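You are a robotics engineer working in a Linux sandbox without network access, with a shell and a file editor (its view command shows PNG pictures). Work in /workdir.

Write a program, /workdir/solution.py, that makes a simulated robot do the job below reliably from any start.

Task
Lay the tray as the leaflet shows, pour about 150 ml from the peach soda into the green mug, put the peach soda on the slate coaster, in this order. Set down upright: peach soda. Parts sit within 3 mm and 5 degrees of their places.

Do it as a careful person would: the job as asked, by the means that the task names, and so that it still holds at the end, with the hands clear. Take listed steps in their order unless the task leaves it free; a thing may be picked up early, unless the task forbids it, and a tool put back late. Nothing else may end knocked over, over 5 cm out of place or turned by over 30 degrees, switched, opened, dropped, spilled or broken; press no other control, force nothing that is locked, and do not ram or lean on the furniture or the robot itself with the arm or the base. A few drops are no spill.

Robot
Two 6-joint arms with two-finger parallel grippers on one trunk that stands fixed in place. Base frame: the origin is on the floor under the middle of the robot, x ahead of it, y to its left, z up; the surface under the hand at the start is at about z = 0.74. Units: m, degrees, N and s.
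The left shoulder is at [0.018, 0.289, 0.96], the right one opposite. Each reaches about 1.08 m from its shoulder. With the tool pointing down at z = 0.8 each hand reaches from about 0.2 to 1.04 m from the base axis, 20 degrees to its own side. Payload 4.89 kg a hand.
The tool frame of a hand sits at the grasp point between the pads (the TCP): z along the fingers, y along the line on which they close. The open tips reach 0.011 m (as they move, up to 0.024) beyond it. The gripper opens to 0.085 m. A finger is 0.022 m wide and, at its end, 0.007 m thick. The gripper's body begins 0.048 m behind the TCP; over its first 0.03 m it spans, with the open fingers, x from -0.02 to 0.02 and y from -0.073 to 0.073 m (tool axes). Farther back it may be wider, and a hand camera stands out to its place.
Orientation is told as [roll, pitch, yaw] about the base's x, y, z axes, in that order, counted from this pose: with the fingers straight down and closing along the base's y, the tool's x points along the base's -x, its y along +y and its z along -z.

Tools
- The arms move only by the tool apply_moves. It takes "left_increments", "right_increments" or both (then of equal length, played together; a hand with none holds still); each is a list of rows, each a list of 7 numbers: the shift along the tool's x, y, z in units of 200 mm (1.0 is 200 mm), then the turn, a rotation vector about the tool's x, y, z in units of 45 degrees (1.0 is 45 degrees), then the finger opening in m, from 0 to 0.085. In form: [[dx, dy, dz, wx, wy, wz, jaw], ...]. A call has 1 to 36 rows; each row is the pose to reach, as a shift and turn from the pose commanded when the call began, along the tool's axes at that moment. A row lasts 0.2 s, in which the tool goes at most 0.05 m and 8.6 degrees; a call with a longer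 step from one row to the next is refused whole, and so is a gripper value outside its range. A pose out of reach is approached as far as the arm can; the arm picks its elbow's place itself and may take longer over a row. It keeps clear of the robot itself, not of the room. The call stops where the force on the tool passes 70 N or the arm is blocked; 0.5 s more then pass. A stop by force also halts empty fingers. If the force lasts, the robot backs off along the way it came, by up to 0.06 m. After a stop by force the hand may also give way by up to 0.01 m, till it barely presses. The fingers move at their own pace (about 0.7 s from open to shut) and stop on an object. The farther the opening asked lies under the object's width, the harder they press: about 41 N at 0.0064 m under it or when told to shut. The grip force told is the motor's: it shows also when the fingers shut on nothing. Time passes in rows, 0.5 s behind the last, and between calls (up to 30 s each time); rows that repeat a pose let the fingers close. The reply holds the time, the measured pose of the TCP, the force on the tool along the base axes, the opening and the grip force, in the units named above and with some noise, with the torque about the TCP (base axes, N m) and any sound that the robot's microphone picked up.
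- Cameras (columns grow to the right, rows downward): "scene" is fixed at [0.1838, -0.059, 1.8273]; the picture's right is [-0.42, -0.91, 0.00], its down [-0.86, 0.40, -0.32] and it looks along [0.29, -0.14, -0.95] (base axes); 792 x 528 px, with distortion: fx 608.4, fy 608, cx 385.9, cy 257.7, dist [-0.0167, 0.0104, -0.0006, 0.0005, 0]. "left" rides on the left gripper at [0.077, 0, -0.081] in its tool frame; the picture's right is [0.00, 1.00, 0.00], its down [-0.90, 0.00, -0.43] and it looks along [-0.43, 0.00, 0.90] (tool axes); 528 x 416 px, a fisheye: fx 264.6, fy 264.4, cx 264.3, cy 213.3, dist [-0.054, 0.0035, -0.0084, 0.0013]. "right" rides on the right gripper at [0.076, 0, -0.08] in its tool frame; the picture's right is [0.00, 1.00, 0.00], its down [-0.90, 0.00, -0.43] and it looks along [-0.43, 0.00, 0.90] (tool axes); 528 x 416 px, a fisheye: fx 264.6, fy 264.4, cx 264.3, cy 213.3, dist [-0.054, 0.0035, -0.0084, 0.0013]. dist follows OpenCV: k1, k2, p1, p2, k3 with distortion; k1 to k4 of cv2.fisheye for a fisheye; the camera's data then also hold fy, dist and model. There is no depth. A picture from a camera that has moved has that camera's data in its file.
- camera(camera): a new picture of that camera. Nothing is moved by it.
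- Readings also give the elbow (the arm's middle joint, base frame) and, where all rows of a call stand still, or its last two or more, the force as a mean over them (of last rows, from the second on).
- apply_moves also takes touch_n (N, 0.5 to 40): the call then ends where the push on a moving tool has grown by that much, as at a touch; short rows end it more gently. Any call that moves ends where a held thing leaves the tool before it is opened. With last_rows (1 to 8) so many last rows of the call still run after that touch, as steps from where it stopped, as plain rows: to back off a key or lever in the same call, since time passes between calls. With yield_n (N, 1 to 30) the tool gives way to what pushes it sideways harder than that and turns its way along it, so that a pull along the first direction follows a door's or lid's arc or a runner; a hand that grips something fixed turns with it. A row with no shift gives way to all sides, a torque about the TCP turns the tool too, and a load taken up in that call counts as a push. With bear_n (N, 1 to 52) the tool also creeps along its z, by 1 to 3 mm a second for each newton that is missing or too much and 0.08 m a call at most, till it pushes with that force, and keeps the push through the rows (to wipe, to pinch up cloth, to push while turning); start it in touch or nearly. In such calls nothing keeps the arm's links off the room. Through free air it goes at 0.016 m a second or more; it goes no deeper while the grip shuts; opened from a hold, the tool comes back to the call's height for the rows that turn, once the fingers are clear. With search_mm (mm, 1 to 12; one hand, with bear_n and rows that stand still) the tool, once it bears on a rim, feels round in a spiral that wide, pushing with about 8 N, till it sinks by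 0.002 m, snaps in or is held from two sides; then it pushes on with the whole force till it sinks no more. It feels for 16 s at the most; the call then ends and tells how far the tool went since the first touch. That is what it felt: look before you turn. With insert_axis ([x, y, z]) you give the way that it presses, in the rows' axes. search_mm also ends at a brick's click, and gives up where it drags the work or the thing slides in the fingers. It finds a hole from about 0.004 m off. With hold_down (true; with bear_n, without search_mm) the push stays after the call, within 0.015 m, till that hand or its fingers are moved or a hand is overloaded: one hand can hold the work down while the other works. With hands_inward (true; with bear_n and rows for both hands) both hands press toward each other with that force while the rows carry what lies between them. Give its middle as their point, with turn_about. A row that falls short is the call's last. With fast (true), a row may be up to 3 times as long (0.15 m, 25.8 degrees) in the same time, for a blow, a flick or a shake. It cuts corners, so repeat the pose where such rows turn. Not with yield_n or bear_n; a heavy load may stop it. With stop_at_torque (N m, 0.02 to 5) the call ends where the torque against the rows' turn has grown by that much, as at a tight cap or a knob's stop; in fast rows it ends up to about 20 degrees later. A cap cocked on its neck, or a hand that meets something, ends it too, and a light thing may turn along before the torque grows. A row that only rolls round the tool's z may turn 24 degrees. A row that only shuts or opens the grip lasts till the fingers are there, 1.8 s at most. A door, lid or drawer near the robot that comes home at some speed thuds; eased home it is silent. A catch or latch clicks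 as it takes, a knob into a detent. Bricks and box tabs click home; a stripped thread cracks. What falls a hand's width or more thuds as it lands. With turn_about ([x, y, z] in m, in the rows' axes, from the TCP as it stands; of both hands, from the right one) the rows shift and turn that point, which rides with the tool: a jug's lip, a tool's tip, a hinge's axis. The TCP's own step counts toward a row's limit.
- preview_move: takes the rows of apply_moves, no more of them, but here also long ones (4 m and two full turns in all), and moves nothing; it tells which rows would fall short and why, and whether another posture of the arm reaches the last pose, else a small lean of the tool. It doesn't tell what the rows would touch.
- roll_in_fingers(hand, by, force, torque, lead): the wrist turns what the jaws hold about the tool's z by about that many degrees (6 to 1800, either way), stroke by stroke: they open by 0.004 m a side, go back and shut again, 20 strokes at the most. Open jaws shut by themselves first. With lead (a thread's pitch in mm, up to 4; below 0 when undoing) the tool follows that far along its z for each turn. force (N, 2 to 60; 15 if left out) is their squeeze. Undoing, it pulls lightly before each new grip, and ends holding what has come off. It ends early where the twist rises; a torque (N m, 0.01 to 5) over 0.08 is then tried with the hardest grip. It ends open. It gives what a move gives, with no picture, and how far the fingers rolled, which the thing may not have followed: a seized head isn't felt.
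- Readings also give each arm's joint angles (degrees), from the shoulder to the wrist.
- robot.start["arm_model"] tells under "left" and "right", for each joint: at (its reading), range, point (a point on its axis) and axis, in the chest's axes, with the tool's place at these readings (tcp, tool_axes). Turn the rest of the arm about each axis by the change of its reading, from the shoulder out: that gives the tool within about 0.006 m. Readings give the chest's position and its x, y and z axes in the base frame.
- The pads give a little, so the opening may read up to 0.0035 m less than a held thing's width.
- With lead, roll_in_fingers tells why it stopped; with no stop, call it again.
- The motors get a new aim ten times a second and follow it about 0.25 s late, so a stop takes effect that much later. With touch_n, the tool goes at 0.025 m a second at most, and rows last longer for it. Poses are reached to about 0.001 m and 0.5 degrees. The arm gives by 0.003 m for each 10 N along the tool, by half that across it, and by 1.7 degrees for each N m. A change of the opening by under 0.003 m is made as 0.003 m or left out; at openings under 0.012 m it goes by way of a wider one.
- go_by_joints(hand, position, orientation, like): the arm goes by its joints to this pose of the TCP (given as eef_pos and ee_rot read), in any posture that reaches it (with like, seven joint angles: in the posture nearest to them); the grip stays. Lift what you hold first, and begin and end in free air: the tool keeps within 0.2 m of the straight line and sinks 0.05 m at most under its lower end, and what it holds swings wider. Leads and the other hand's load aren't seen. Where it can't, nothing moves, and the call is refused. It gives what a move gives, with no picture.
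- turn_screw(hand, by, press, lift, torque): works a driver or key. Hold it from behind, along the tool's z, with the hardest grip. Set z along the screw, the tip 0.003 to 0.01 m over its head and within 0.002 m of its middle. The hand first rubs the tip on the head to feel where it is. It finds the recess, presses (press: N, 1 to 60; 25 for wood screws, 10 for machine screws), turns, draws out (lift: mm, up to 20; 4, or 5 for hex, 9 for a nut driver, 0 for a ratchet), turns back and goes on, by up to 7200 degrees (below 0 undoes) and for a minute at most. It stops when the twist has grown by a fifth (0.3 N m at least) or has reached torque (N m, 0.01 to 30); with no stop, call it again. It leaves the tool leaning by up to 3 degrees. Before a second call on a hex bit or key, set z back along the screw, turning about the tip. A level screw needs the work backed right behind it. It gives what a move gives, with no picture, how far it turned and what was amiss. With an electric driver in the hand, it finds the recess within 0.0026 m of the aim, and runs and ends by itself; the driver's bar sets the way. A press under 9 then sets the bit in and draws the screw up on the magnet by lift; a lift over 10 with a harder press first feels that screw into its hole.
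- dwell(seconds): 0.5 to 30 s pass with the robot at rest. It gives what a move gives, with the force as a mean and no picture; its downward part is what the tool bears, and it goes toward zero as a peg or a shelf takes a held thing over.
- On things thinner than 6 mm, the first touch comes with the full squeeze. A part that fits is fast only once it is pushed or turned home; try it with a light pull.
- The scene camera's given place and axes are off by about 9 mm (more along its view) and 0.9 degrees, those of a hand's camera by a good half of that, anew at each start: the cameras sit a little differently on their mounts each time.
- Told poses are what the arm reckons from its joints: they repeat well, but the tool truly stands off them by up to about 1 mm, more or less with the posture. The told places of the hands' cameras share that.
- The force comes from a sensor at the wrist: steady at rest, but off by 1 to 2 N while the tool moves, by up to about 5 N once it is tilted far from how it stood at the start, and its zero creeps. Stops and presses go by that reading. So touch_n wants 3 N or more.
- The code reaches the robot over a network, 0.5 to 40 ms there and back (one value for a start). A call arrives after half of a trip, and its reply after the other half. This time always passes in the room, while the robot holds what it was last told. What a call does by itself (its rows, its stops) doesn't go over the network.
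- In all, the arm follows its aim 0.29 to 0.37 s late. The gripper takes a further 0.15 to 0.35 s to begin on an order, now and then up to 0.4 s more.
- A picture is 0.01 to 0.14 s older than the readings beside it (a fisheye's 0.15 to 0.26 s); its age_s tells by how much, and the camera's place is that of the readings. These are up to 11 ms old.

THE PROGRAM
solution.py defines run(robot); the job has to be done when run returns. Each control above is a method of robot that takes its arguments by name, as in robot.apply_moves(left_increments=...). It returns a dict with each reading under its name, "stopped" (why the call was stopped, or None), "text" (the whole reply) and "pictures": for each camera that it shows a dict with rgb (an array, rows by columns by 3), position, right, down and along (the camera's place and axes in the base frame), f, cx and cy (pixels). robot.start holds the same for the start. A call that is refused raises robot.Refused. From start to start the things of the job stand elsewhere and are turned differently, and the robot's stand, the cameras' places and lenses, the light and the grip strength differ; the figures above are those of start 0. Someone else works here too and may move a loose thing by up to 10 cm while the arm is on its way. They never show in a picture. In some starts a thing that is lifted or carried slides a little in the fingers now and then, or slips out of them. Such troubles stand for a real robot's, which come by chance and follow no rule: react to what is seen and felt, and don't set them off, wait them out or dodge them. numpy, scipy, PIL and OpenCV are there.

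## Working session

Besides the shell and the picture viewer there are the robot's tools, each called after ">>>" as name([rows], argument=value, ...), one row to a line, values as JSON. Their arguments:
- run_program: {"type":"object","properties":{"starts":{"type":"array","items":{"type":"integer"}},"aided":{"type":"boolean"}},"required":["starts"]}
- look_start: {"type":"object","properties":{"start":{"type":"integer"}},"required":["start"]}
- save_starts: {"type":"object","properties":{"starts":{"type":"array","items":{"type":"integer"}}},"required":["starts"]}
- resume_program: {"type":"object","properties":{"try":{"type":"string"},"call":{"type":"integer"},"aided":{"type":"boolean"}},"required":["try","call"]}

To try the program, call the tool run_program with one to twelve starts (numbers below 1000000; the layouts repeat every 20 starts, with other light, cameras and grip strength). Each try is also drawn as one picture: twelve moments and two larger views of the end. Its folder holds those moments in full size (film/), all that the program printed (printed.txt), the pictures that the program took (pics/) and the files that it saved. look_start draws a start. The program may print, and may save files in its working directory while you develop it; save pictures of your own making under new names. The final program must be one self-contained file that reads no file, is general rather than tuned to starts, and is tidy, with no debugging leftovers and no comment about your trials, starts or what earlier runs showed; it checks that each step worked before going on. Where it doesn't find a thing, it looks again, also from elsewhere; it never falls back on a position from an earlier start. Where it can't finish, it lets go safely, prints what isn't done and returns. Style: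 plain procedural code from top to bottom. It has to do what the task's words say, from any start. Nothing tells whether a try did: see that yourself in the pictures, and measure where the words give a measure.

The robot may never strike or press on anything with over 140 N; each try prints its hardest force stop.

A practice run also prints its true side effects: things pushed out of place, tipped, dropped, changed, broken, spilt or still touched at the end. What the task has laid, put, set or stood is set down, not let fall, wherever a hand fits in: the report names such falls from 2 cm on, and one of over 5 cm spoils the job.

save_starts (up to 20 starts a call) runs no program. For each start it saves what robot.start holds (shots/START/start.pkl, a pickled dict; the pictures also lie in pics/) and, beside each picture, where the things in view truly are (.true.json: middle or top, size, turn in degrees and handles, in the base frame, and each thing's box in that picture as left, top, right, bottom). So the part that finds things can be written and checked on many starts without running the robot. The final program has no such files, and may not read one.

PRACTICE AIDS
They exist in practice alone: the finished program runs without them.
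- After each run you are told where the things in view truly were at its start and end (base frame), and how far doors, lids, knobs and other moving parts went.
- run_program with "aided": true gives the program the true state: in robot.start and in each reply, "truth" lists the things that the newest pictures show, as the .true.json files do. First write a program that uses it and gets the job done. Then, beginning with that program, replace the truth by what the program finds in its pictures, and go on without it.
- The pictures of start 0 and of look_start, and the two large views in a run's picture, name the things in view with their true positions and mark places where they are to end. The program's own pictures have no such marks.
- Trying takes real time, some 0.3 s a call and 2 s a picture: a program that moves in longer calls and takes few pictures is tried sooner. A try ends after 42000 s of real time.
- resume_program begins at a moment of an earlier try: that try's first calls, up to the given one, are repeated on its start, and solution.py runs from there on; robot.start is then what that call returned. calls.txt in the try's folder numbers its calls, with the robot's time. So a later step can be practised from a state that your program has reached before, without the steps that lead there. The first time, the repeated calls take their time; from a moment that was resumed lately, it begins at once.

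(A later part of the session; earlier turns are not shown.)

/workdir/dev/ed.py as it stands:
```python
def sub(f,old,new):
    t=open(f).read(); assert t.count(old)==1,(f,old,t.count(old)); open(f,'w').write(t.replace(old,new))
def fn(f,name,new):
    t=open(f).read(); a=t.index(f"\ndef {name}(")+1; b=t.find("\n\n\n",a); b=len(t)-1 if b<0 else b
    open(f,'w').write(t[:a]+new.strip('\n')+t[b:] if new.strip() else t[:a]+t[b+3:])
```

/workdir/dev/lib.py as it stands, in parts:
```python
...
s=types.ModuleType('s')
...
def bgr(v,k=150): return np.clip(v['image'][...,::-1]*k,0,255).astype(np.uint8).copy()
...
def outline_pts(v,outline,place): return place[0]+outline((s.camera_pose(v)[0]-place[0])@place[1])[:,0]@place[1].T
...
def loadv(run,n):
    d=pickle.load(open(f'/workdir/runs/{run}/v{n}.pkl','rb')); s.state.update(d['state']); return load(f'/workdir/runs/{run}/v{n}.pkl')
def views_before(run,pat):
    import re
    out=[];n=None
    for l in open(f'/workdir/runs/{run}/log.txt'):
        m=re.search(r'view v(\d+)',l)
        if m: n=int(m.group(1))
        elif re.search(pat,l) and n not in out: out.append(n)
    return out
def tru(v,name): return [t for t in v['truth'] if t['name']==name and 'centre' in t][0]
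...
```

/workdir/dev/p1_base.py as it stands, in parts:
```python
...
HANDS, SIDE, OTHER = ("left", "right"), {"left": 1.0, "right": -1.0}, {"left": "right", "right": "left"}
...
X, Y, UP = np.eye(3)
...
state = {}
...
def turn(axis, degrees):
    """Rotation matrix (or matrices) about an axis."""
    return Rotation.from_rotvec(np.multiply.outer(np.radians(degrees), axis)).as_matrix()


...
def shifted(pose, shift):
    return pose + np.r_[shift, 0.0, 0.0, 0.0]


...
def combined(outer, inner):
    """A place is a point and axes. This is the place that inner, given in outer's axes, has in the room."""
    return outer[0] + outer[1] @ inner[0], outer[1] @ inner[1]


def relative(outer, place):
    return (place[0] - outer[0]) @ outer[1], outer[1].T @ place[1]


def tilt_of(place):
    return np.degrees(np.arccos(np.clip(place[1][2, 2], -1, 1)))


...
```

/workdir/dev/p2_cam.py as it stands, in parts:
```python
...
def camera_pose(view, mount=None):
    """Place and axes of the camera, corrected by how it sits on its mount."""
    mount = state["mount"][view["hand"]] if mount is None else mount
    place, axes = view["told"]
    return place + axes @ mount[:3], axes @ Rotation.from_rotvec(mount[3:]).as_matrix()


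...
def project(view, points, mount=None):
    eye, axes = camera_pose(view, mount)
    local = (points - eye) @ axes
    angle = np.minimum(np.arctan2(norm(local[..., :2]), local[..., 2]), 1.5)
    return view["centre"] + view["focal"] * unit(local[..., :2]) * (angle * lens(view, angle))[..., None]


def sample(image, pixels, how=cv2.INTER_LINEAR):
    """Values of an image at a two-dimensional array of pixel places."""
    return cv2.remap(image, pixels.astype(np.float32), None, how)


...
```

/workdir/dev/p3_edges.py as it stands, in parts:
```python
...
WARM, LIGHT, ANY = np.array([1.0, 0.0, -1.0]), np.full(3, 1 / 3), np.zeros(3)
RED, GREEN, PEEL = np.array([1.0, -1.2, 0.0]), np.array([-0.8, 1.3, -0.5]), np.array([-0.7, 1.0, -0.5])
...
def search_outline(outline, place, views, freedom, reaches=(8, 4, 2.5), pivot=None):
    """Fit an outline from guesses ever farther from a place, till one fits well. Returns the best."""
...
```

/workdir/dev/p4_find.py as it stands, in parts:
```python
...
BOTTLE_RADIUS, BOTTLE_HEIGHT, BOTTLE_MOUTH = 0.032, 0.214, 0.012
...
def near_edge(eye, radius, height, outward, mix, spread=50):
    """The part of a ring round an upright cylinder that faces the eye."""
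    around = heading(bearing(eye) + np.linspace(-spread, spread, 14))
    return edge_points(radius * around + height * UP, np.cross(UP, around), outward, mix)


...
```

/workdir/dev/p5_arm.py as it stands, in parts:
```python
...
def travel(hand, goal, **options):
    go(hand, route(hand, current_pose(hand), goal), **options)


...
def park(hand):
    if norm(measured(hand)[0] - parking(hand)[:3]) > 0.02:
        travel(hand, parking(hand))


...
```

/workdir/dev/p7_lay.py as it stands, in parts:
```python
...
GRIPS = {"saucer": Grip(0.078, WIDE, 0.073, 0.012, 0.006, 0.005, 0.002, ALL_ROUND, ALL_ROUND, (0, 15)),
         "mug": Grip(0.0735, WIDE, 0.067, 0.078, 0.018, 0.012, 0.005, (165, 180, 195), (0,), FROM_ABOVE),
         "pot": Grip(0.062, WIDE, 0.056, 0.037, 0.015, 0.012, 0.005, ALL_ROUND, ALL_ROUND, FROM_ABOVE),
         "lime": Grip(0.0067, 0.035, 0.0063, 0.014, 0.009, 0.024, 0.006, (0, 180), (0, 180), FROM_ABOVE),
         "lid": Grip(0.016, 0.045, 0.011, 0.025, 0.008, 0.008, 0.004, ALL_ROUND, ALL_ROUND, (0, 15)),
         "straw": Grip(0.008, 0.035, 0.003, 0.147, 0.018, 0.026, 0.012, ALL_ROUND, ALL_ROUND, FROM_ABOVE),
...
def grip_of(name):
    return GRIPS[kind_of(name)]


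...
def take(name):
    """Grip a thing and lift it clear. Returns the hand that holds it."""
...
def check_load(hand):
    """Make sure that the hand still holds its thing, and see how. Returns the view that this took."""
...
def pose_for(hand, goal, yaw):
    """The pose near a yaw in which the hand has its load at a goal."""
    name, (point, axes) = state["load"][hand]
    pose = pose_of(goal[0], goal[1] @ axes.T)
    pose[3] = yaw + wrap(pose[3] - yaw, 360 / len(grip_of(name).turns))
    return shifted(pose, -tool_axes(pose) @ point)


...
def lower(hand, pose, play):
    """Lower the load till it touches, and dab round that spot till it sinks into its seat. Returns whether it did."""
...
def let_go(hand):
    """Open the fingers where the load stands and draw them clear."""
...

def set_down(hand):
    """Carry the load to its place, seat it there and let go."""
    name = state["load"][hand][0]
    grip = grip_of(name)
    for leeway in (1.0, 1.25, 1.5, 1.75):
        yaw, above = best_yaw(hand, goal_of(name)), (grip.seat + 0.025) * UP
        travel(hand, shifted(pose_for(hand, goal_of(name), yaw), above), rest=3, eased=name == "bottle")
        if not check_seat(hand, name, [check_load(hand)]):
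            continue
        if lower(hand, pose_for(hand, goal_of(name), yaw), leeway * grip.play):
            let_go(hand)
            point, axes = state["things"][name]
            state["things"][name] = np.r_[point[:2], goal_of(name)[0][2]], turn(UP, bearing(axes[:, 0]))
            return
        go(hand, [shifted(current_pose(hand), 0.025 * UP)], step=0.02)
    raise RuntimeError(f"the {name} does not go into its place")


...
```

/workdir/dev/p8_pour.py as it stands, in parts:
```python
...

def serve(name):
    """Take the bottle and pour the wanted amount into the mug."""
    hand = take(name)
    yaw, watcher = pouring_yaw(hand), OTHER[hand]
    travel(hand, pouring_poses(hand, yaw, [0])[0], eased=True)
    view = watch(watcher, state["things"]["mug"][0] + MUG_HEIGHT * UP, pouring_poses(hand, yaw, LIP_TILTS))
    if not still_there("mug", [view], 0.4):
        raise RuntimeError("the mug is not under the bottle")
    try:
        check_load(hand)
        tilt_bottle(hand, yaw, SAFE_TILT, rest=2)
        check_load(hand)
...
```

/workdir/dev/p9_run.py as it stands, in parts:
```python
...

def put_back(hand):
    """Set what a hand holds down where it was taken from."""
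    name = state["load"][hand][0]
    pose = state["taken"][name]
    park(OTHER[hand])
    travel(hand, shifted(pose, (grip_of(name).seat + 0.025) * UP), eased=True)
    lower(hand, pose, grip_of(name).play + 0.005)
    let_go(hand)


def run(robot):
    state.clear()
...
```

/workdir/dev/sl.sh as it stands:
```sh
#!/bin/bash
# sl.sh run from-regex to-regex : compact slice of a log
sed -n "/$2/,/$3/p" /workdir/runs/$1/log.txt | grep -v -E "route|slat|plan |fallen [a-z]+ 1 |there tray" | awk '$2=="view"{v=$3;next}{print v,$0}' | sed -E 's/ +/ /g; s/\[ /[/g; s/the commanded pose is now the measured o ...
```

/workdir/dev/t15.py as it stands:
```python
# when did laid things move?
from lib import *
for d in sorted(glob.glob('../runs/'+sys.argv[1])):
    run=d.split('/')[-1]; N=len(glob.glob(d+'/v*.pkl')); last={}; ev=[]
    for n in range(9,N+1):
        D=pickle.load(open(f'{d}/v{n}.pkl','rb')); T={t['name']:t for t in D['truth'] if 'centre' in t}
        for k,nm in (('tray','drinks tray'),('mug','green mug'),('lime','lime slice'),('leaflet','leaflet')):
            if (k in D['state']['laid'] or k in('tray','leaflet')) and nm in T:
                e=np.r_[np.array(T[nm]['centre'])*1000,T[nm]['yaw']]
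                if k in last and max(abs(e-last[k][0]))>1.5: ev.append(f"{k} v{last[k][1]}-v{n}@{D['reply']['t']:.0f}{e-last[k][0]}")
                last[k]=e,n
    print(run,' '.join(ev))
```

```bash
cd /workdir/dev; cat mont.py; cat > t17.py <<'EOF'
from lib import *
ims=[]
for run,n in (('018_start113',None),('018_start114',74),('018_start114',75),('018_start114',78)):
    n=n or views_before(run,'load bottle')[0]
    v=loadv(run,n); h=v['hand']; t=tru(v,'peach soda'); pl=s.combined(v['tool'],s.state['load'][h][1])
    im=cv2.resize(bgr(v),None,fx=1.5,fy=1.5)
    for p in (s.project(v,outline_pts(v,s.held_bottle_outline,pl))+.5)*1.5: cv2.circle(im,(int(p[0]),int(p[1])),2,(255,0,0),-1)
    ims.append(im); print(run,n,t)
cv2.imwrite('/tmp/a1.png',np.vstack([np.hstack(ims[:2]),np.hstack(ims[2:])]))
EOF
OMP_NUM_THREADS=1 python3 t17.py; grep -h "jaw .* 51.0" ../runs/01[5-8]*/log.txt | awk '{print $5,$7}' | tr '\n' ';'; grep -c "" /dev/null; grep "SLID" ../runs/01[5-8]*/log.txt | cut -c9-120
```

```text
import cv2, numpy as np, sys
def mont(files, out, cols=2, scale=1.0):
    ims=[cv2.imread(f) if isinstance(f,str) else f for f in files]
    ims=[cv2.resize(i,None,fx=scale,fy=scale,interpolation=cv2.INTER_CUBIC if scale>1 else cv2.INTER_AREA) for i in ims]
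    h=max(i.shape[0] for i in ims); w=max(i.shape[1] for i in ims)
    rows=(len(ims)+cols-1)//cols
    M=np.zeros((rows*h,cols*w,3),np.uint8)
    for k,i in enumerate(ims):
        M[(k//cols)*h:(k//cols)*h+i.shape[0],(k%cols)*w:(k%cols)*w+i.shape[1]]=i
    cv2.imwrite(out,M)
if __name__=='__main__':
    mont(sys.argv[4:],sys.argv[1],int(sys.argv[2]),float(sys.argv[3]))
018_start113 75 {'name': 'peach soda', 'centre': [0.572, 0.069, 0.961], 'size': [0.064, 0.064, 0.214], 'yaw': -107.0, 'tilt': 0, 'foot_top_z': [0.854, 1.068]}
018_start114 74 {'name': 'peach soda', 'centre': [0.575, 0.022, 0.943], 'size': [0.064, 0.064, 0.214], 'yaw': -25.0, 'tilt': 1, 'foot_top_z': [0.835, 1.051]}
018_start114 75 {'name': 'peach soda', 'centre': [0.544, -0.014, 0.85], 'size': [0.064, 0.064, 0.214], 'yaw': -31.0, 'tilt': 53, 'foot_top_z': [0.754, 0.946]}
018_start114 78 {'name': 'peach soda', 'centre': [0.715, -0.381, 0.858], 'size': [0.064, 0.064, 0.214], 'yaw': -75.0, 'tilt': 15, 'foot_top_z': [0.744, 0.972]}
58.0 24.6;58.9 21.7;57.6 22.9;57.7 26.6;57.6 19.6;56.7 23.2;57.6 25.4;56.4 24.9;56.6 26.5;56.8 24.9;58.7 19.2;58.8 22.9;58.5 25.4;56.8 22.1;58.0 29.5;58.1 25.1;57.6 26.6;57.1 24.9;55.6 24.0;58.1 18.0;57.6 29.8;56.2 23.9;58.0 28.6;58.0 18.6;58.0 21.1;56.8 25.7;57.7 29.5;57.5 23.4;0
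016_start72/log.txt:  90.8 !!SLID right saucer [35.3 59.5 60.1] ttilt 0
016_start72/log.txt: 314.3 !!SLID stirrer [ 1.2 -1.5  0.7] ttilt 0
016_start74/log.txt: 344.2 !!SLID bottle [ 4.7  0.2 -3.8] ttilt 12
016_start76/log.txt:  60.7 !!SLID left saucer [ 1.9  0.7 25.6] ttilt 5
016_start76/log.txt: 340.2 !!SLID pick [0.5 0.  3.6] ttilt 0
017_start100/log.txt: 217.8 !!SLID straw [ 59.  -20.8 140.8] ttilt 94
017_start100/log.txt: 405.8 !!SLID straw [-1.2 -0.7  1.7] ttilt 168
017_start100/log.txt: 552.2 !!SLID stirrer [-19.   59.3 120. ] ttilt 2
017_start100/log.txt: 695.7 !!SLID pick [-59.6 -14.7 144.8] ttilt 87
017_start101/log.txt: 244.5 !!SLID straw [-47.2 -55.2 142. ] ttilt 90
017_start101/log.txt: 518.1 !!SLID stirrer [ 50.2  18.  187.5] ttilt 88
017_start101/log.txt: 879.0 !!SLID pick [76.2 81.6 94.9] ttilt 84
017_start102/log.txt: 244.8 !!SLID straw [-74.1  38.7  81. ] ttilt 3
017_start102/log.txt: 354.9 !!SLID stirrer [  5.2  15.1 187.1] ttilt 94
017_start102/log.txt: 706.4 !!SLID pick [ -3.3  50.9 125.6] ttilt 87
017_start102/log.txt: 750.0 !!SLID bottle [ 1.6 -0.9  0.5] ttilt 52
017_start103/log.txt: 110.3 !!SLID mug [-1.3  0.7  4.8] ttilt 2
017_start103/log.txt: 225.2 !!SLID straw [-70.7  92.9  80.1] ttilt 0
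017_start103/log.txt: 284.9 !!SLID stirrer [-28.5  85.3 119.4] ttilt 3
017_start103/log.txt: 598.8 !!SLID pick [-70.4  -6.3 125.6] ttilt 87
017_start104/log.txt: 264.1 !!SLID straw [ 65.2 -26.3 121.2] ttilt 86
017_start104/log.txt: 308.8 !!SLID stirrer [ 1.6 -2.9 51.1] ttilt 3
017_start104/log.txt: 648.4 !!SLID pick [-11.1  99.8 133.2] ttilt 87
017_start105/log.txt: 242.8 !!SLID straw [ 31.3  27.7 118.7] ttilt 96
017_start105/log.txt: 494.6 !!SLID stirrer [-33.3 -17.8 189.2] ttilt 88
017_start105/log.txt: 538.2 !!SLID stirrer [ 2.5 -1.2  0.6] ttilt 1
017_start105/log.txt: 581.9 !!SLID pick [  1.4  23.3 108.2] ttilt 94
017_start105/log.txt: 704.2 !!SLID pick [-98.4 216.2 -62.6] ttilt 94
017_start105/log.txt: 707.3 !!SLID pick [  7.8   0.9 -28.8] ttilt 94
017_start106/log.txt: 227.6 !!SLID straw [  4.5 -35.9 121.3] ttilt 94
017_start106/log.txt: 271.2 !!SLID straw [-1.4 -0.6  3.2] ttilt 93
017_start106/log.txt: 273.9 !!SLID straw [ 0.8  1.4 -3. ] ttilt 90
017_start106/log.txt: 434.4 !!SLID stirrer [-85.1  -7.  209.5] ttilt 88
017_start106/log.txt: 697.1 !!SLID pick [ 13.2  37.8 106.4] ttilt 116
017_start107/log.txt:  85.4 !!SLID right saucer [ 0.1 -0.1  1.9] ttilt 0
017_start107/log.txt: 232.9 !!SLID straw [ 17.4  29.2 116.3] ttilt 90
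017_start107/log.txt: 278.6 !!SLID straw [-0.9  0.7  1.8] ttilt 178
017_start107/log.txt: 322.7 !!SLID stirrer [ 41.1  10.1 189.5] ttilt 88
017_start107/log.txt: 680.1 !!SLID pick [-11.7  55.5 125.3] ttilt 87
017_start107/log.txt: 990.0 !!SLID bottle [ 4.  -0.3 -1.5] ttilt 2
017_start107/log.txt: 998.6 !!SLID bottle [ 4.9  0.9 -1.8] ttilt 45
017_start108/log.txt: 221.3 !!SLID straw [-33.  -65.5 127.3] ttilt 90
017_start108/log.txt: 354.1 !!SLID stirrer [-65.   -2.8 147.8] ttilt 77
017_start108/log.txt: 434.3 !!SLID stirrer [ 2.  -2.7  0.7] ttilt 0
017_start108/log.txt: 463.8 !!SLID pick [  6.7   9.5 126.9] ttilt 87
017_start109/log.txt: 256.6 !!SLID straw [-73.2 -94.6 162. ] ttilt 90
017_start109/log.txt: 314.5 !!SLID stirrer [-69.5 -12.4 198.7] ttilt 77
017_start109/log.txt: 434.1 !!SLID pick [-11.   81.3 127.2] ttilt 98
017_start109/log.txt: 643.9 !!SLID pick [263.  227.8 -24.2] ttilt 90
017_start109/log.txt: 646.9 !!SLID pick [ -1.7   1.3 -28.7] ttilt 90
018_start110/log.txt: 140.3 !!SLID mug [-1.1  1.1  3.2] ttilt 1
018_start110/log.txt: 254.9 !!SLID straw [ 39.4 -27.9 121.5] ttilt 95
018_start110/log.txt: 409.8 !!SLID stirrer [-36.6  15.3 208. ] ttilt 88
018_start110/log.txt: 569.0 !!SLID pick [-118.8   -5.6  128.2] ttilt 87
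018_start111/log.txt: 238.8 !!SLID straw [  8.5 -22.1 142. ] ttilt 95
018_start111/log.txt: 380.2 !!SLID stirrer [ 62.8   7.8 167.4] ttilt 90
018_start111/log.txt: 425.8 !!SLID stirrer [ 2.2  0.5 -3.4] ttilt 88
018_start111/log.txt: 532.4 !!SLID pick [  5.2  35.  147.4] ttilt 87
018_start112/log.txt: 241.0 !!SLID straw [-43.8 242.7 162.6] ttilt 90
018_start112/log.txt: 397.1 !!SLID stirrer [ 11.1 -13.9  34.1] ttilt 15
018_start112/log.txt: 716.0 !!SLID pick [ -4.2  17.3 127.2] ttilt 87
018_start112/log.txt: 812.9 !!SLID pick [-2.7 -0.3 -0.4] ttilt 92
018_start112/log.txt: 815.6 !!SLID pick [ 2.5  0.5 -1.5] ttilt 87
018_start113/log.txt: 173.5 !!SLID lime [-0.7 -0.3 -1.8] ttilt 1
018_start113/log.txt: 231.8 !!SLID straw [-16.9  87.3  80. ] ttilt 2
018_start113/log.txt: 297.0 !!SLID stirrer [ 1.1  3.6 48.9] ttilt 4
018_start113/log.txt: 379.0 !!SLID pick [ 36.8  -3.8 118.4] ttilt 94
018_start113/log.txt: 559.0 !!SLID bottle [2.1 1.2 0.6] ttilt 0
018_start114/log.txt: 226.4 !!SLID straw [ 20.   15.2 137.7] ttilt 91
018_start114/log.txt: 367.6 !!SLID stirrer [ 13.3  -2.2 108.7] ttilt 92
018_start114/log.txt: 477.4 !!SLID pick [  0.4 -52.9 126.3] ttilt 87
018_start114/log.txt: 538.5 !!SLID pick [ 1.6  0.3 -1.3] ttilt 88
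018_start114/log.txt: 656.2 !!SLID bottle [ 3.6 -0.4 -0.4] ttilt 38
018_start115/log.txt: 278.6 !!SLID straw [-14.9 -66.2 127.2] ttilt 90
018_start115/log.txt: 423.7 !!SLID stirrer [-18.2 -34.6 109.1] ttilt 84
018_start115/log.txt: 468.3 !!SLID stirrer [ -8.1 -95.4 134.2] ttilt 104
018_start115/log.txt: 590.4 !!SLID stirrer [-2.2 -0.5  1.4] ttilt 3
018_start115/log.txt: 693.9 !!SLID pick [ 48.4   8.7 118.4] ttilt 87
018_start115/log.txt: 742.5 !!SLID pick [ 1.5  1.  -0.6] ttilt 91
018_start115/log.txt: 905.4 !!SLID bottle [ 2.3 -0.1 -0.3] ttilt 5
018_start116/log.txt: 236.5 !!SLID straw [ 22.  -15.6 119.9] ttilt 95
018_start116/log.txt: 289.5 !!SLID straw [-2.  -0.6 13.7] ttilt 102
018_start116/log.txt: 292.5 !!SLID straw [  2.1  -0.2 -10.5] ttilt 90
018_start116/log.txt: 384.0 !!SLID straw [-3.2  0.3  5. ] ttilt 176
018_start116/log.txt: 447.7 !!SLID straw [-1.9 -0.5  0.4] ttilt 180
018_start116/log.txt: 476.1 !!SLID stirrer [-34.9  11.6 137.7] ttilt 1
018_start116/log.txt: 538.7 !!SLID pick [100.   23.5 224.9] ttilt 87
018_start116/log.txt: 661.0 !!SLID lime [ -5.7  -0.5 -23.6] ttilt 29
018_start117/log.txt: 234.9 !!SLID straw [-101.8  -44.8  142.8] ttilt 90
018_start117/log.txt: 278.8 !!SLID straw [ 36.4   2.7 140.1] ttilt 90
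018_start117/log.txt: 381.0 !!SLID straw [-1.   0.2  2.1] ttilt 179
018_start117/log.txt: 426.6 !!SLID stirrer [ 20.6 -31.6 189.6] ttilt 88
018_start117/log.txt: 558.6 !!SLID pick [ 29.9  59.6 101.4] ttilt 124
018_start117/log.txt: 661.9 !!SLID pick [1.5 1.1 1.5] ttilt 1
018_start118/log.txt: 149.3 !!SLID pot [-21.3 -88.8  70.7] ttilt 0
018_start118/log.txt: 256.9 !!SLID lid [-23.3 -61.4 108.5] ttilt 0
018_start118/log.txt: 325.2 !!SLID straw [ 57.1 156.2 162.4] ttilt 90
018_start118/log.txt: 376.4 !!SLID straw [-1.6 -1.   0.6] ttilt 1
018_start118/log.txt: 417.3 !!SLID stirrer [-148.4   77.4  190.7] ttilt 88
018_start118/log.txt: 473.1 !!SLID pick [  1.1  52.7 126.8] ttilt 87
018_start118/log.txt: 532.6 !!SLID pick [-0.9  0.1 -2.6] ttilt 88
018_start119/log.txt: 153.5 !!SLID pot [ 50.5 -90.9  70.9] ttilt 0
018_start119/log.txt: 291.8 !!SLID straw [ 35.9 -49.6 127.6] ttilt 90
018_start119/log.txt: 384.1 !!SLID straw [ 1.7  0.3 -1.6] ttilt 90
018_start119/log.txt: 476.8 !!SLID stirrer [  3.2  -2.9 198.4] ttilt 3
018_start119/log.txt: 513.1 !!SLID stirrer [-0.9 -0.7  2.6] ttilt 0
018_start119/log.txt: 541.7 !!SLID pick [-13.3   2.6  34.1] ttilt 21
018_start119/log.txt: 682.7 !!SLID pick [ 42.9 -17.7 106.9] ttilt 4
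```

View /tmp/a1.png

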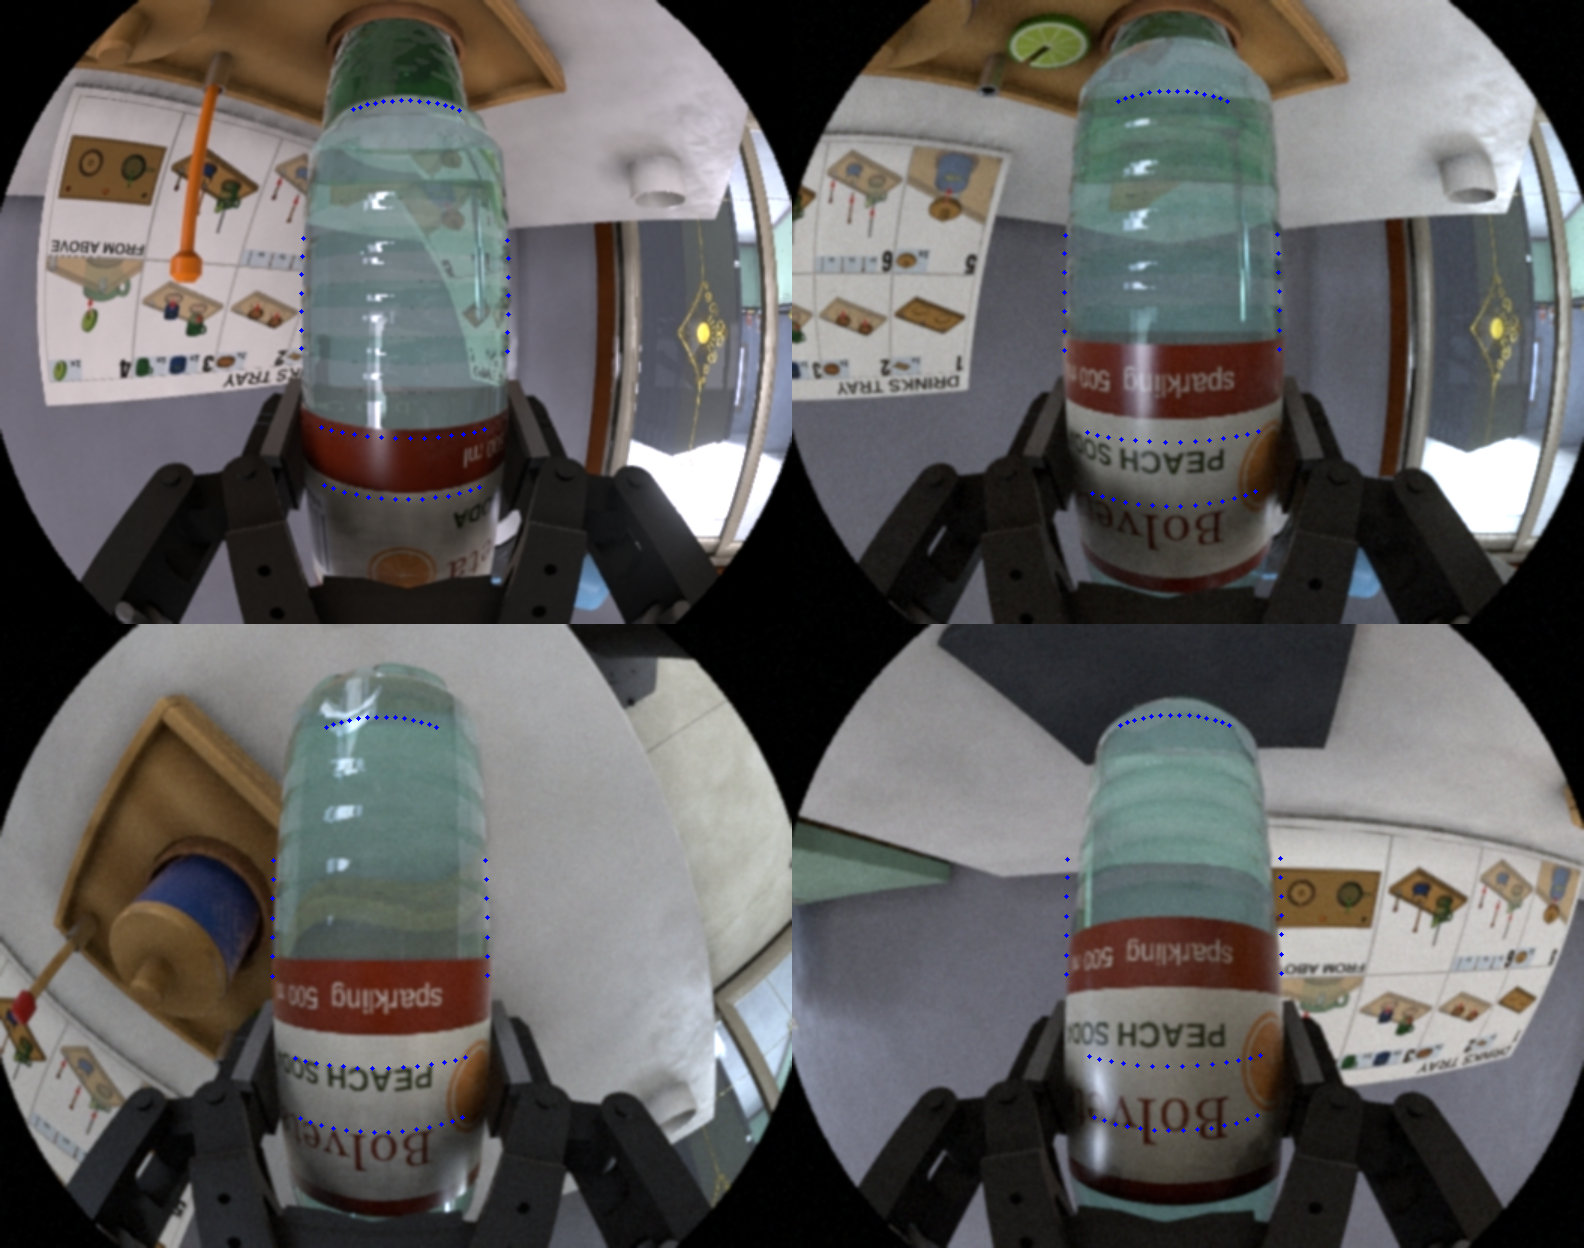

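```bash
cd /workdir/dev; mkdir -p bak4; cp p[0-9]_*.py bak4/; cat ed.py; cat > e1.py <<'EOF'
from ed import *
fn('p7_lay.py','follow_bottle','''def band_slide(view, place):
    """Roughly how far the held bottle's red band shows below where it is expected."""
    slides = np.arange(-0.02, 0.07, 0.002)
    band = near_edge((camera_pose(view)[0] - place[0]) @ place[1], BOTTLE_RADIUS, 0.0885, UP, ANY, 35)[:, 0]
    colours = sample(view["image"], project(view, place[0] + (band - slides[:, None, None] * UP) @ place[1].T))
    redness = np.clip(colours @ RED / (colours @ LIGHT + 0.05), 0, 0.4).mean(1)
    return slides[np.argmax(np.convolve(redness, np.ones(7), "same"))]


def follow_bottle(hand, view):
    """See whether the bottle has slid or turned between the pads."""
    place, closing, still = combined(view["tool"], state["load"][hand][1]), view["tool"][1][:, 1], np.zeros(3)
    across, _, up = place[1].T
    freedom = np.array([np.r_[0.004 * up, still], np.r_[0.001 * closing, still], np.r_[0.0005 * across, still],
                        np.r_[still, 0.12 * closing], np.r_[still, 0.002 * across]]).T
    slide = band_slide(view, place)
    fits = [search_outline(held_bottle_outline, (place[0] - guess * up, place[1]), [view], freedom, (14, 6, 2.5),
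                           view["tool"][0] + 0.004 * view["tool"][1][:, 2]) for guess in {0.0, slide * (slide > 0.005)}]
    seen, share = max(fits, key=lambda fit: fit[1])
    point, axes = relative(place, seen)
    if share > 0.5 and (abs(point[2]) > 0.003 or tilt_of((point, axes)) > 2.5):
        change = point * [1, 0, 1], turn(Y, np.degrees(np.arcsin(axes[0, 2])))
        state["load"][hand] = "bottle", combined(state["load"][hand][1], change)
''')
EOF
python3 e1.py; cat > t18.py <<'EOF'
from lib import *
import time,re
so=s.search_outline; Q=[]
def so2(*a,**k):
    r=so(*a,**k); Q.append(r[1]); return r
s.search_outline=so2
for d in sorted(glob.glob('../runs/'+sys.argv[1])):
    run=d.split('/')[-1]; R=[]
    for n in views_before(run,'load bottle'):
        v=loadv(run,n); h=v['hand']
        try: t=tru(v,'peach soda')
        except: continue
        pl=s.combined(v['tool'],s.state['load'][h][1]); b=s.band_slide(v,pl); Q.clear()
        t0=time.process_time(); s.follow_bottle(h,v); dt=time.process_time()-t0
        p=s.combined(v['tool'],s.state['load'][h][1]); e=(p[0]+.107*p[1][:,2]-t['centre'])@p[1]*1000
        R.append((b*1000,max(Q),dt,s.tilt_of(p)-t['tilt'],*e))
        if abs(b)>.005 or max(Q)<.5 or abs(R[-1][3])>4 or abs(e[2])>5: print('   ',n,np.array(R[-1]))
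    if R: R=np.array(R); print(run,len(R),'band',R[:,0].min().round(),R[:,0].max().round(),'q',R[:,1].min().round(2),'dt',R[:,2].max().round(2),'tilt',np.abs(R[:,3]).max().round(1),'err',np.abs(R[:,4:]).max(0))
EOF
OMP_NUM_THREADS=1 python3 t18.py '01[678]*'
```

```text
def sub(f,old,new):
    t=open(f).read(); assert t.count(old)==1,(f,old,t.count(old)); open(f,'w').write(t.replace(old,new))
def fn(f,name,new):
    t=open(f).read(); a=t.index(f"\ndef {name}(")+1; b=t.find("\n\n\n",a); b=len(t)-1 if b<0 else b
    open(f,'w').write(t[:a]+new.strip('\n')+t[b:] if new.strip() else t[:a]+t[b+3:])
016_start69 22 band -0.0 2.0 q 0.67 dt 0.26 tilt 0.5 err [1.73 0.93 1.02]
016_start70 20 band -0.0 -0.0 q 0.67 dt 0.2 tilt 0.5 err [2.03 0.78 1.7 ]
016_start71 21 band -0.0 2.0 q 0.57 dt 0.3 tilt 2.6 err [2.5  0.84 1.81]
016_start72 23 band -0.0 -0.0 q 0.69 dt 0.03 tilt 3.2 err [1.46 1.1  1.23]
016_start73 22 band -0.0 -0.0 q 0.67 dt 0.21 tilt 3.1 err [0.79 1.73 1.23]
    91 [ 8.    0.89  0.11 -1.4   0.58 -1.02  0.18]
016_start74 21 band -0.0 8.0 q 0.56 dt 0.26 tilt 1.4 err [1.98 1.17 0.74]
    49 [-0.    0.63  0.26  4.28 -0.26  0.06 -2.25]
016_start75 21 band -0.0 -0.0 q 0.63 dt 0.26 tilt 4.3 err [1.35 0.75 2.25]
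016_start76 22 band -0.0 -0.0 q 0.61 dt 0.26 tilt 3.3 err [1.63 0.77 1.82]
016_start77 19 band -0.0 -0.0 q 0.63 dt 0.25 tilt 0.5 err [2.74 0.62 0.54]
016_start88 24 band -0.0 2.0 q 0.54 dt 0.28 tilt 3.9 err [2.72 0.84 1.53]
017_start100 26 band -0.0 -0.0 q 0.7 dt 0.13 tilt 0.7 err [2.18 0.81 0.88]
017_start101 27 band -0.0 -0.0 q 0.58 dt 0.28 tilt 0.6 err [1.34 0.87 0.59]
017_start102 26 band -0.0 4.0 q 0.67 dt 0.19 tilt 2.6 err [2.79 0.96 2.63]
017_start103 23 band -0.0 -0.0 q 0.63 dt 0.23 tilt 0.6 err [1.57 0.77 0.96]
017_start104 25 band -0.0 -0.0 q 0.67 dt 0.24 tilt 0.6 err [2.37 0.43 1.06]
017_start105 23 band -0.0 2.0 q 0.67 dt 0.22 tilt 0.5 err [2.87 0.73 1.22]
017_start106 27 band -0.0 2.0 q 0.63 dt 0.26 tilt 1.0 err [1.52 1.88 1.41]
    107 [ 8.    0.66  0.48  4.47  4.01 -0.25  0.28]
017_start107 27 band -0.0 8.0 q 0.56 dt 0.48 tilt 4.5 err [4.01 1.01 2.37]
    79 [-0.    0.58  0.25  4.38 -0.23  1.73 -2.4 ]
017_start108 25 band -0.0 -0.0 q 0.57 dt 0.29 tilt 4.4 err [1.65 1.73 2.4 ]
017_start109 23 band -0.0 2.0 q 0.63 dt 0.3 tilt 3.9 err [0.63 1.23 2.74]
018_start111 3 band -0.0 -0.0 q 0.67 dt 0.28 tilt 0.6 err [1.47 0.36 0.67]
018_start112 3 band -0.0 -0.0 q 0.62 dt 0.22 tilt 0.3 err [1.6  0.69 1.45]
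018_start113 3 band 2.0 2.0 q 0.59 dt 0.21 tilt 3.3 err [0.78 1.01 1.91]
    74 [20.    0.61  0.46  0.4  -1.91 -0.37  1.32]
    75 [22.    0.8   0.3   0.55 -2.01 -0.42  0.91]
    78 [30.    0.71  0.34 -1.98  1.88  0.03  0.81]
    79 [30.    0.7   0.31 -1.36  1.47  0.09  0.86]
    80 [28.    0.73  0.3  -1.55  0.64 -0.36  1.28]
    81 [28.    0.75  0.26 -1.85  0.8  -0.01  1.28]
018_start114 6 band 20.0 30.0 q 0.61 dt 0.46 tilt 2.0 err [2.01 0.42 1.32]
018_start115 3 band 2.0 4.0 q 0.63 dt 0.24 tilt 1.0 err [1.01 0.38 2.91]
    87 [-0.    0.59  0.28  4.48 -0.13 -1.28 -2.47]
018_start117 3 band -0.0 -0.0 q 0.59 dt 0.28 tilt 4.5 err [1.55 1.28 2.47]
018_start118 3 band -0.0 -0.0 q 0.61 dt 0.25 tilt 0.4 err [2.02 0.34 1.09]
018_start119 3 band -0.0 -0.0 q 0.65 dt 0.25 tilt 0.6 err [2.07 0.81 1.35]
```

```bash
cd /workdir/dev; cat > e1.py <<'EOF'
from ed import *
sub('p8_pour.py','''def serve(name):
    """Take the bottle and pour the wanted amount into the mug."""
    hand = take(name)
''','''def take_by_the_middle(name):
    """Take the bottle. Where it slides far down as it is lifted, set it back and take it anew."""
    for _ in range(4):
        hand = take(name)
        check_load(hand)
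        foot, axes = state["load"][hand][1]
        if -foot @ axes[:, 2] < GRIPS[name].height + 0.012:
            return hand
        put_back(hand)
    raise RuntimeError(f"the {name} keeps sliding in the fingers")


def serve(name):
    """Take the bottle and pour the wanted amount into the mug."""
    hand = take_by_the_middle(name)
''')
fn('p9_run.py','put_back','')
sub('p7_lay.py','''def set_down(hand):''','''def put_back(hand):
    """Set what a hand holds down where it was taken from."""
    name = state["load"][hand][0]
    pose = pose_for(hand, state["things"][name], state["taken"][name][3])
    park(OTHER[hand])
    travel(hand, shifted(pose, (grip_of(name).seat + 0.025) * UP), eased=True)
    lower(hand, pose, grip_of(name).play + 0.005)
    let_go(hand)


def set_down(hand):''')
EOF
python3 e1.py; ./sl.sh 018_start119 'plan pot' 'plan straw' 170 | head -90; cat ../runs/018_start119/printed.txt
```

```text
v24 143.3 there pot q 0.98 [482.6 -67.5 765. ] tilt 0.0 yaw 2.8 | err [-0.4 0.5 0. ] ttilt 0
v25 144.7 there pot q 0.96 [482.5 -67.5 765. ] tilt 0.0 yaw 2.8 | err [-0.5 0.5 0. ] ttilt 0
v25 147.6 move left off [0.6 -0.3 -0. ] F [0. -0.2 0.5] 
v25 150.9 jaw left 56.0 61.2 N 23.2
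v25 153.5 !!SLID pot [50.5 -90.9 70.9] ttilt 0
v25 153.5 move left off [-94.5 -46.5 20.6] F [-0.2 -0.6 0.2] !!stopped in row 5 (left hand): the held thing left the tool; 
v29 177.4 !!fallen pot 3 [484.1 -61.1 764.7] tilt 0.0 yaw 0.0 | err [0.1 0.9 -0.3] ttilt 0
v30 191.7 there pot q 0.94 [484.5 -61.3 764.7] tilt 0.0 yaw 0.0 | err [0.5 0.7 -0.3] ttilt 0
v31 193.2 there pot q 0.98 [484.5 -61.5 764.7] tilt 0.0 yaw 0.0 | err [0.5 0.5 -0.3] ttilt 0
v31 196.1 move left off [-0.2 -0.3 -0.6] F [0. -0.4 0.7] 
v31 199.3 jaw left 56.0 61.2 N 23.0
v32 203.6 load pot q 0.89 d [0. 0. 0.] [673.7 28.1 814.7] tilt 0.0 yaw -29.9 | err [-0.3 0.1 -0.3] ttilt 0
v32 205.5 move left off [-0.3 -0.3 -0.7] F [0. -0.3 -0.7] 
v32 208.4 move left off [0. -0.3 7. ] F [0.2 -0.3 0.8] TOUCH 
v32 208.4 lower [0. -0.3 -1. ] [-29.9 0.1 0. ]
v32 209.8 jaw left 85.0 84.8 N 0.1
v33 211.9 there pot q 0.96 [672.5 28.8 778.5] tilt 0.0 yaw -30.3 | err [-0.5 0.8 0.5] ttilt 0
v33 211.9 SITS pot 0.17 [-0.4 0.4 0.2] tilt 0.0
v34 215.8 there lime q 0.90 [509.7 447.5 780. ] tilt 0.0 yaw 4.2 | err [0.7 0.5 0. ] ttilt 0 tyaw 4.0
v35 217.3 there lime q 0.90 [509.8 447.6 780. ] tilt 0.0 yaw 4.2 | err [0.8 0.6 0. ] ttilt 0 tyaw 4.0
v35 220.2 move left off [0.1 -0.1 -0.2] F [0.2 -0.6 0.3] 
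v35 222.8 jaw left 6.3 6.9 N 3.3
v36 228.1 load lime q 0.93 d [0. 0. 0.] [709.3 174.2 889.7] tilt 0.2 yaw 0.0 | err [1.3 0.2 -0.3] ttilt 0 tyaw 0.0
v36 228.1 there mug q 0.89 [674.8 190.7 796.8] tilt 0.0 yaw 89.1 | err [0.8 0.7 -0.2] ttilt 0 tyaw 89.0
v36 230.0 move left off [-0.6 -0.2 -0.3] F [-0.1 -0.3 0.1] 
v36 233.8 move left off [0.6 0.3 2.1] F [-0.3 -0.3 4. ] 
v36 233.8 lower [0.6 0.3 0.1] [0. 0. 0.]
v36 235.4 jaw left 35.0 35.6 N 0.2
v37 237.4 there lime q 0.90 [709.7 173.9 840.8] tilt 0.0 yaw -0.2 | err [0.7 -0.1 -0.2] ttilt 1 tyaw 0.0
v37 237.4 SITS lime 0.28 [0.6 0.6 0.3] tilt 0.0
v38 248.2 there lid q 0.93 [753.7 -122. 756. ] tilt 0.0 yaw 14.0 | err [0.7 1. 0. ] ttilt 0
v39 249.7 there lid q 0.93 [754. -122.1 756. ] tilt 0.0 yaw 19.0 | err [1. 0.9 0. ] ttilt 0
v39 252.6 move right off [0.5 0.4 -0.2] F [-0.4 -0.3 0.7] 
v39 255.8 jaw right 11.0 15.5 N 18.7
v40 260.3 load lid q 0.80 d [0. 0. 0.] [672.9 29.8 843.7] tilt 0.4 yaw 30.2 | err [1.9 0.8 -0.3] ttilt 1
v40 262.2 move right off [-0. -0. -1.1] F [-0.4 -0.1 -0.3] 
v40 264.6 move right off [0.2 -0.1 7.5] F [0.2 -0.3 1.2] TOUCH 
v40 264.6 lower [0.2 -0.1 -0.5] [30. -0.1 0. ]
v40 266.2 jaw right 45.0 44.8 N 0.1
v41 268.2 there lid q 0.82 [672.1 27.8 811.1] tilt 0.0 yaw 22.4 | err [0.1 -0.2 0.1] ttilt 0
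v41 268.2 SITS lid 0.43 [-1.2 -0.4 -0.2] tilt 0.0
drops ['straw', 'stirrer', 'pick']
The pot slipped out of the fingers.
The straw slipped out of the fingers.
The stirrer slipped out of the fingers.
The pick slipped out of the fingers.
The pick slipped out of the fingers.
About 150 ml are in the mug.
The tray is laid, the soda is poured and the bottle stands on the coaster.
```

```bash
cd /workdir/dev; OMP_NUM_THREADS=1 python3 t15.py '018_start119'; ./sl.sh 018_start119 'SLID pick' 'plan bottle' 150 | grep -v "move.*F \[[-0-9. ]*\] $" | head -120
```

```text
018_start119 tray v84-v85@687[ 7. -2.  0. -2.] mug v84-v85@687[12. -2.  0. -7.] lime v84-v85@687[10. -5.  0.  0.]
 541.7 !!SLID pick [-13.3 2.6 34.1] ttilt 21
v75 560.0 !!fallen pick 3 [775.1 28.5 762.3] tilt 93.9 yaw 88.9 | err [9.1 58.5 -54.7] ttilt 21
v75 560.0 !!lay in the open pick
v75 586.1 move right off [-0.5 -0. 48.1] F [1. -1.1 1.8] TOUCH 
v75 587.2 move right off [0.1 0.1 47.1] F [0.3 -1.3 1.5] TOUCH 
v75 588.2 jaw right 30.0 30.0 N 0.1
v79 609.5 !!fallen pick 3 None
v84 652.6 !!fallen pick 3 [775.3 29.5 761.3] tilt 94.0 yaw 89.1 | err [9.3 60.5 -55.7] ttilt 22
v84 652.6 !!lay in the open pick
v84 679.3 jaw right 3.0 8.0 N 31.4
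v84 682.7 !!SLID pick [42.9 -17.7 106.9] ttilt 4
v84 682.7 move right off [254. -147.2 115.9] F [-0.1 -0.5 0.8] !!stopped in row 3 (right hand): the held thing left the tool; 
v85 687.1 !!MOVED green mug [674. 190. 797.] [0.686, 0.188, 0.797] 0
v85 687.1 !!MOVED lime slice [708. 173. 841.] [0.718, 0.168, 0.841] 1
v85 687.1 !!MOVED olive pot [673. 28. 778.] [0.683, 0.027, 0.778] 0
v85 687.1 !!MOVED olive pot lid [672. 28. 811.] [0.684, 0.027, 0.811] 0
v85 687.1 !!MOVED steel straw [751. 229. 835.] [0.763, 0.221, 0.835] 3
v85 687.1 !!MOVED stirrer [751. 100. 825.] [0.757, 0.098, 0.826] 3
v85 687.1 !!MOVED drinks tray [690. 100. 760.] [0.697, 0.098, 0.76] 0
v88 702.5 !!fallen pick 3 [754.3 -34.5 800.6] tilt 6.9 yaw 0.2 | err [-0.7 1.5 -1.4] ttilt 4
v89 722.6 there pick q 0.95 [755. -34.5 800.5] tilt 7.4 yaw 0.2 | err [0. 1.5 -1.5] ttilt 4
v90 724.1 there pick q 1.00 [755.4 -34.6 800.5] tilt 7.7 yaw 0.2 | err [0.4 1.4 -1.5] ttilt 4
v90 730.2 jaw right 10.0 15.3 N 19.1
v91 733.5 load pick q 1.00 d [0. 0. 0.] [751. -29.3 852.3] tilt 0.1 yaw 14.8 | err [0. -1.3 0.3] ttilt 2
v91 739.9 move right off [0.1 0.2 7.7] F [-0.7 -0.3 1.6] TOUCH 
v91 739.9 lower [0.1 0.2 -0.3] [12.9 3. 0. ]
v91 741.4 jaw right 40.0 40.5 N 0.1
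v92 743.4 there pick q 0.95 [754.5 -34.7 802. ] tilt 0.8 yaw -2.1 | err [0.5 -0.7 -0. ] ttilt 1
v92 743.4 SITS pick 0.22 [0. 0. 0.] tilt 0.8
v93 754.5 there lime q 0.90 [718.9 168.5 841.2] tilt 0.0 yaw -1.5 | err [0.9 0.5 0.2] ttilt 1 tyaw -2.0
v93 754.5 !!SITS NOT lime 0.72 [-0.4 -2.1 0.3] tilt 0.0
v94 756.5 there straw q 1.00 [764. 221.6 834.2] tilt 3.2 yaw -2.1 | err [1. 0.6 -0.8] ttilt 3
v94 756.5 !!SITS NOT straw 1.5 [0. -0. 0.] tilt 3.2
v94 763.5 jaw left 6.0 8.0 N 28.5
v94 764.9 jaw left 12.0 11.6 N 0.1
v94 766.3 jaw left 35.0 35.6 N 0.1
v95 768.3 !!MOVED steel straw [763. 221. 835.] [0.763, 0.226, 0.835] 1
v95 768.3 there straw q 1.00 [764.5 226.1 833.9] tilt 0.6 yaw -2.1 | err [1.5 0.1 -1.1] ttilt 1
v95 768.3 SITS straw 0.3 [0. -0. 0.] tilt 0.6
v96 770.7 there stirrer q 0.90 [757.7 98.9 824.9] tilt 2.2 yaw -2.0 | err [0.7 0.9 -1.1] ttilt 3
v96 770.7 !!SITS NOT stirrer 0.77 [0. -0.4 0. ] tilt 2.2
v96 777.5 jaw left 16.0 17.6 N 5.7
v96 778.9 jaw left 22.0 22.0 N 0.0
v96 780.4 jaw left 40.0 40.0 N 0.1
v97 782.4 !!MOVED stirrer [757. 98. 826.] [0.761, 0.097, 0.826] 3
v97 782.4 there stirrer q 0.93 [761.5 98.3 825.3] tilt 2.8 yaw -2.1 | err [0.5 1.3 -0.7] ttilt 3
v97 782.4 !!SITS NOT stirrer 1.14 [0.2 -0.4 0. ] tilt 2.8
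v97 789.8 jaw left 16.0 17.6 N 3.5
v97 791.2 jaw left 22.0 22.0 N 0.0
v97 792.6 jaw left 40.0 40.0 N 0.1
v98 794.6 there stirrer q 0.82 [758.6 94.8 825.2] tilt 0.9 yaw -2.1 | err [0.6 -0.2 -0.8] ttilt 0
v98 794.6 SITS stirrer 0.43 [-0.3 -0.3 0. ] tilt 0.9
v99 806.3 there pick q 1.00 [753.9 -34.9 801.7] tilt 0.2 yaw -2.2 | err [-0.1 -0.9 0.7] ttilt 0
v99 806.3 SITS pick 0.07 [0. 0. 0.] tilt 0.2
v100 818.2 there lid q 0.90 [683.7 27.1 811.5] tilt 0.0 yaw 27.5 | err [-0.3 0.1 0.5] ttilt 0
v100 818.2 !!SITS NOT lid 2.35 [7. -0.5 -0.2] tilt 0.0
v101 830.1 there lid q 0.99 [684.7 26.5 811.5] tilt 0.0 yaw 35.7 | err [0.7 -0.5 0.5] ttilt 0
v102 831.8 there lid q 0.89 [685. 26.8 811.5] tilt 0.0 yaw 27.3 | err [1. -0.2 0.5] ttilt 0
v102 837.9 jaw right 11.0 15.5 N 19.0
v103 841.4 load lid q 0.80 d [0. 0. 0.] [676.7 27.9 845.4] tilt 0.4 yaw 28.2 | err [0.7 -1.1 0.4] ttilt 1
v103 845.2 move right off [0.3 -0.3 15.3] F [0.6 -0.7 0.6] TOUCH 
v103 847.8 move right off [0.1 0. 15. ] F [-0.1 0.3 0.8] TOUCH 
v103 850.3 move right off [-0.4 -0. 15.4] F [-0.5 -1. 1. ] TOUCH 
v103 853.0 move right off [0.6 0.4 15.2] F [0.2 -0.4 0.1] TOUCH 
v103 855.7 move right off [-0. -0.2 14.1] F [0.3 0.5 0.8] TOUCH 
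v103 858.2 move right off [0.1 -0.3 15.6] F [0.1 -0.3 1.4] TOUCH 
v103 860.8 move right off [-0.1 0.4 14.8] F [0.1 0.5 0.9] TOUCH 
v103 863.6 move right off [0.4 -0.5 12.6] F [-0.3 0.1 0.4] TOUCH 
v103 863.6 !!lower failed [3.7 0.6 4.6] [27.8 0.1 0. ]
v104 866.6 load lid q 0.68 d [0. 0. 0.] [677.8 26.1 844.8] tilt 0.2 yaw 28.1 | err [0.8 -0.9 -0.2] ttilt 8
v104 870.4 move right off [0.3 0.3 13.9] F [0.7 -0.5 1.4] TOUCH 
v104 873.2 move right off [-0.2 -0.2 14.1] F [0. -0.3 1. ] TOUCH 
v104 875.8 move right off [0.2 -0.2 13.5] F [0.5 -0.7 1.4] TOUCH 
v104 878.5 move right off [0.2 0.4 14.4] F [0.5 -0.9 0.8] TOUCH 
v104 881.3 move right off [-0.6 0.7 12.9] F [-0.2 0.9 0.7] TOUCH 
v104 881.3 lower [1.6 -0.7 4.9] [27.9 0.1 0. ]
v104 883.0 jaw right 45.0 44.8 N 0.2
v105 885.0 there lid q 0.50 [679.4 26.2 811.6] tilt 0.0 yaw 28.5 | err [-0.6 -0.8 -3.4] ttilt 17
v105 885.0 SITS lid 0.57 [1.6 -0.7 0. ] tilt 0.0
v106 916.8 there lime q 0.90 [719.1 168.1 841.2] tilt 0.0 yaw -1.8 | err [1.1 0.1 0.2] ttilt 1 tyaw -2.0
v106 916.8 !!SITS NOT lime 0.74 [-0.1 -2.2 0.3] tilt 0.0
v107 918.7 there straw q 1.00 [763.7 225.8 834.3] tilt 0.3 yaw -2.1 | err [0.7 -0.2 -0.7] ttilt 0
v107 918.7 SITS straw 0.15 [0. -0. 0.] tilt 0.3
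v108 921.0 there stirrer q 0.97 [758.6 95.4 824.9] tilt 0.6 yaw -2.1 | err [0.6 0.4 -0.1] ttilt 0
v108 921.0 SITS stirrer 0.41 [-0. -0.5 0. ] tilt 0.6
v109 932.5 there pick q 1.00 [754. -34.9 801.6] tilt 0.4 yaw -2.2 | err [0. -0.9 0.6] ttilt 0
v109 932.5 SITS pick 0.11 [0. -0. 0.] tilt 0.4
v110 944.4 there lid q 0.46 [680. 26.5 811.6] tilt 0.0 yaw 27.4 | err [0. -0.5 -3.4] ttilt 17
v110 944.4 !!SITS NOT lid 1.1 [3.1 -1.1 0. ] tilt 0.0
```

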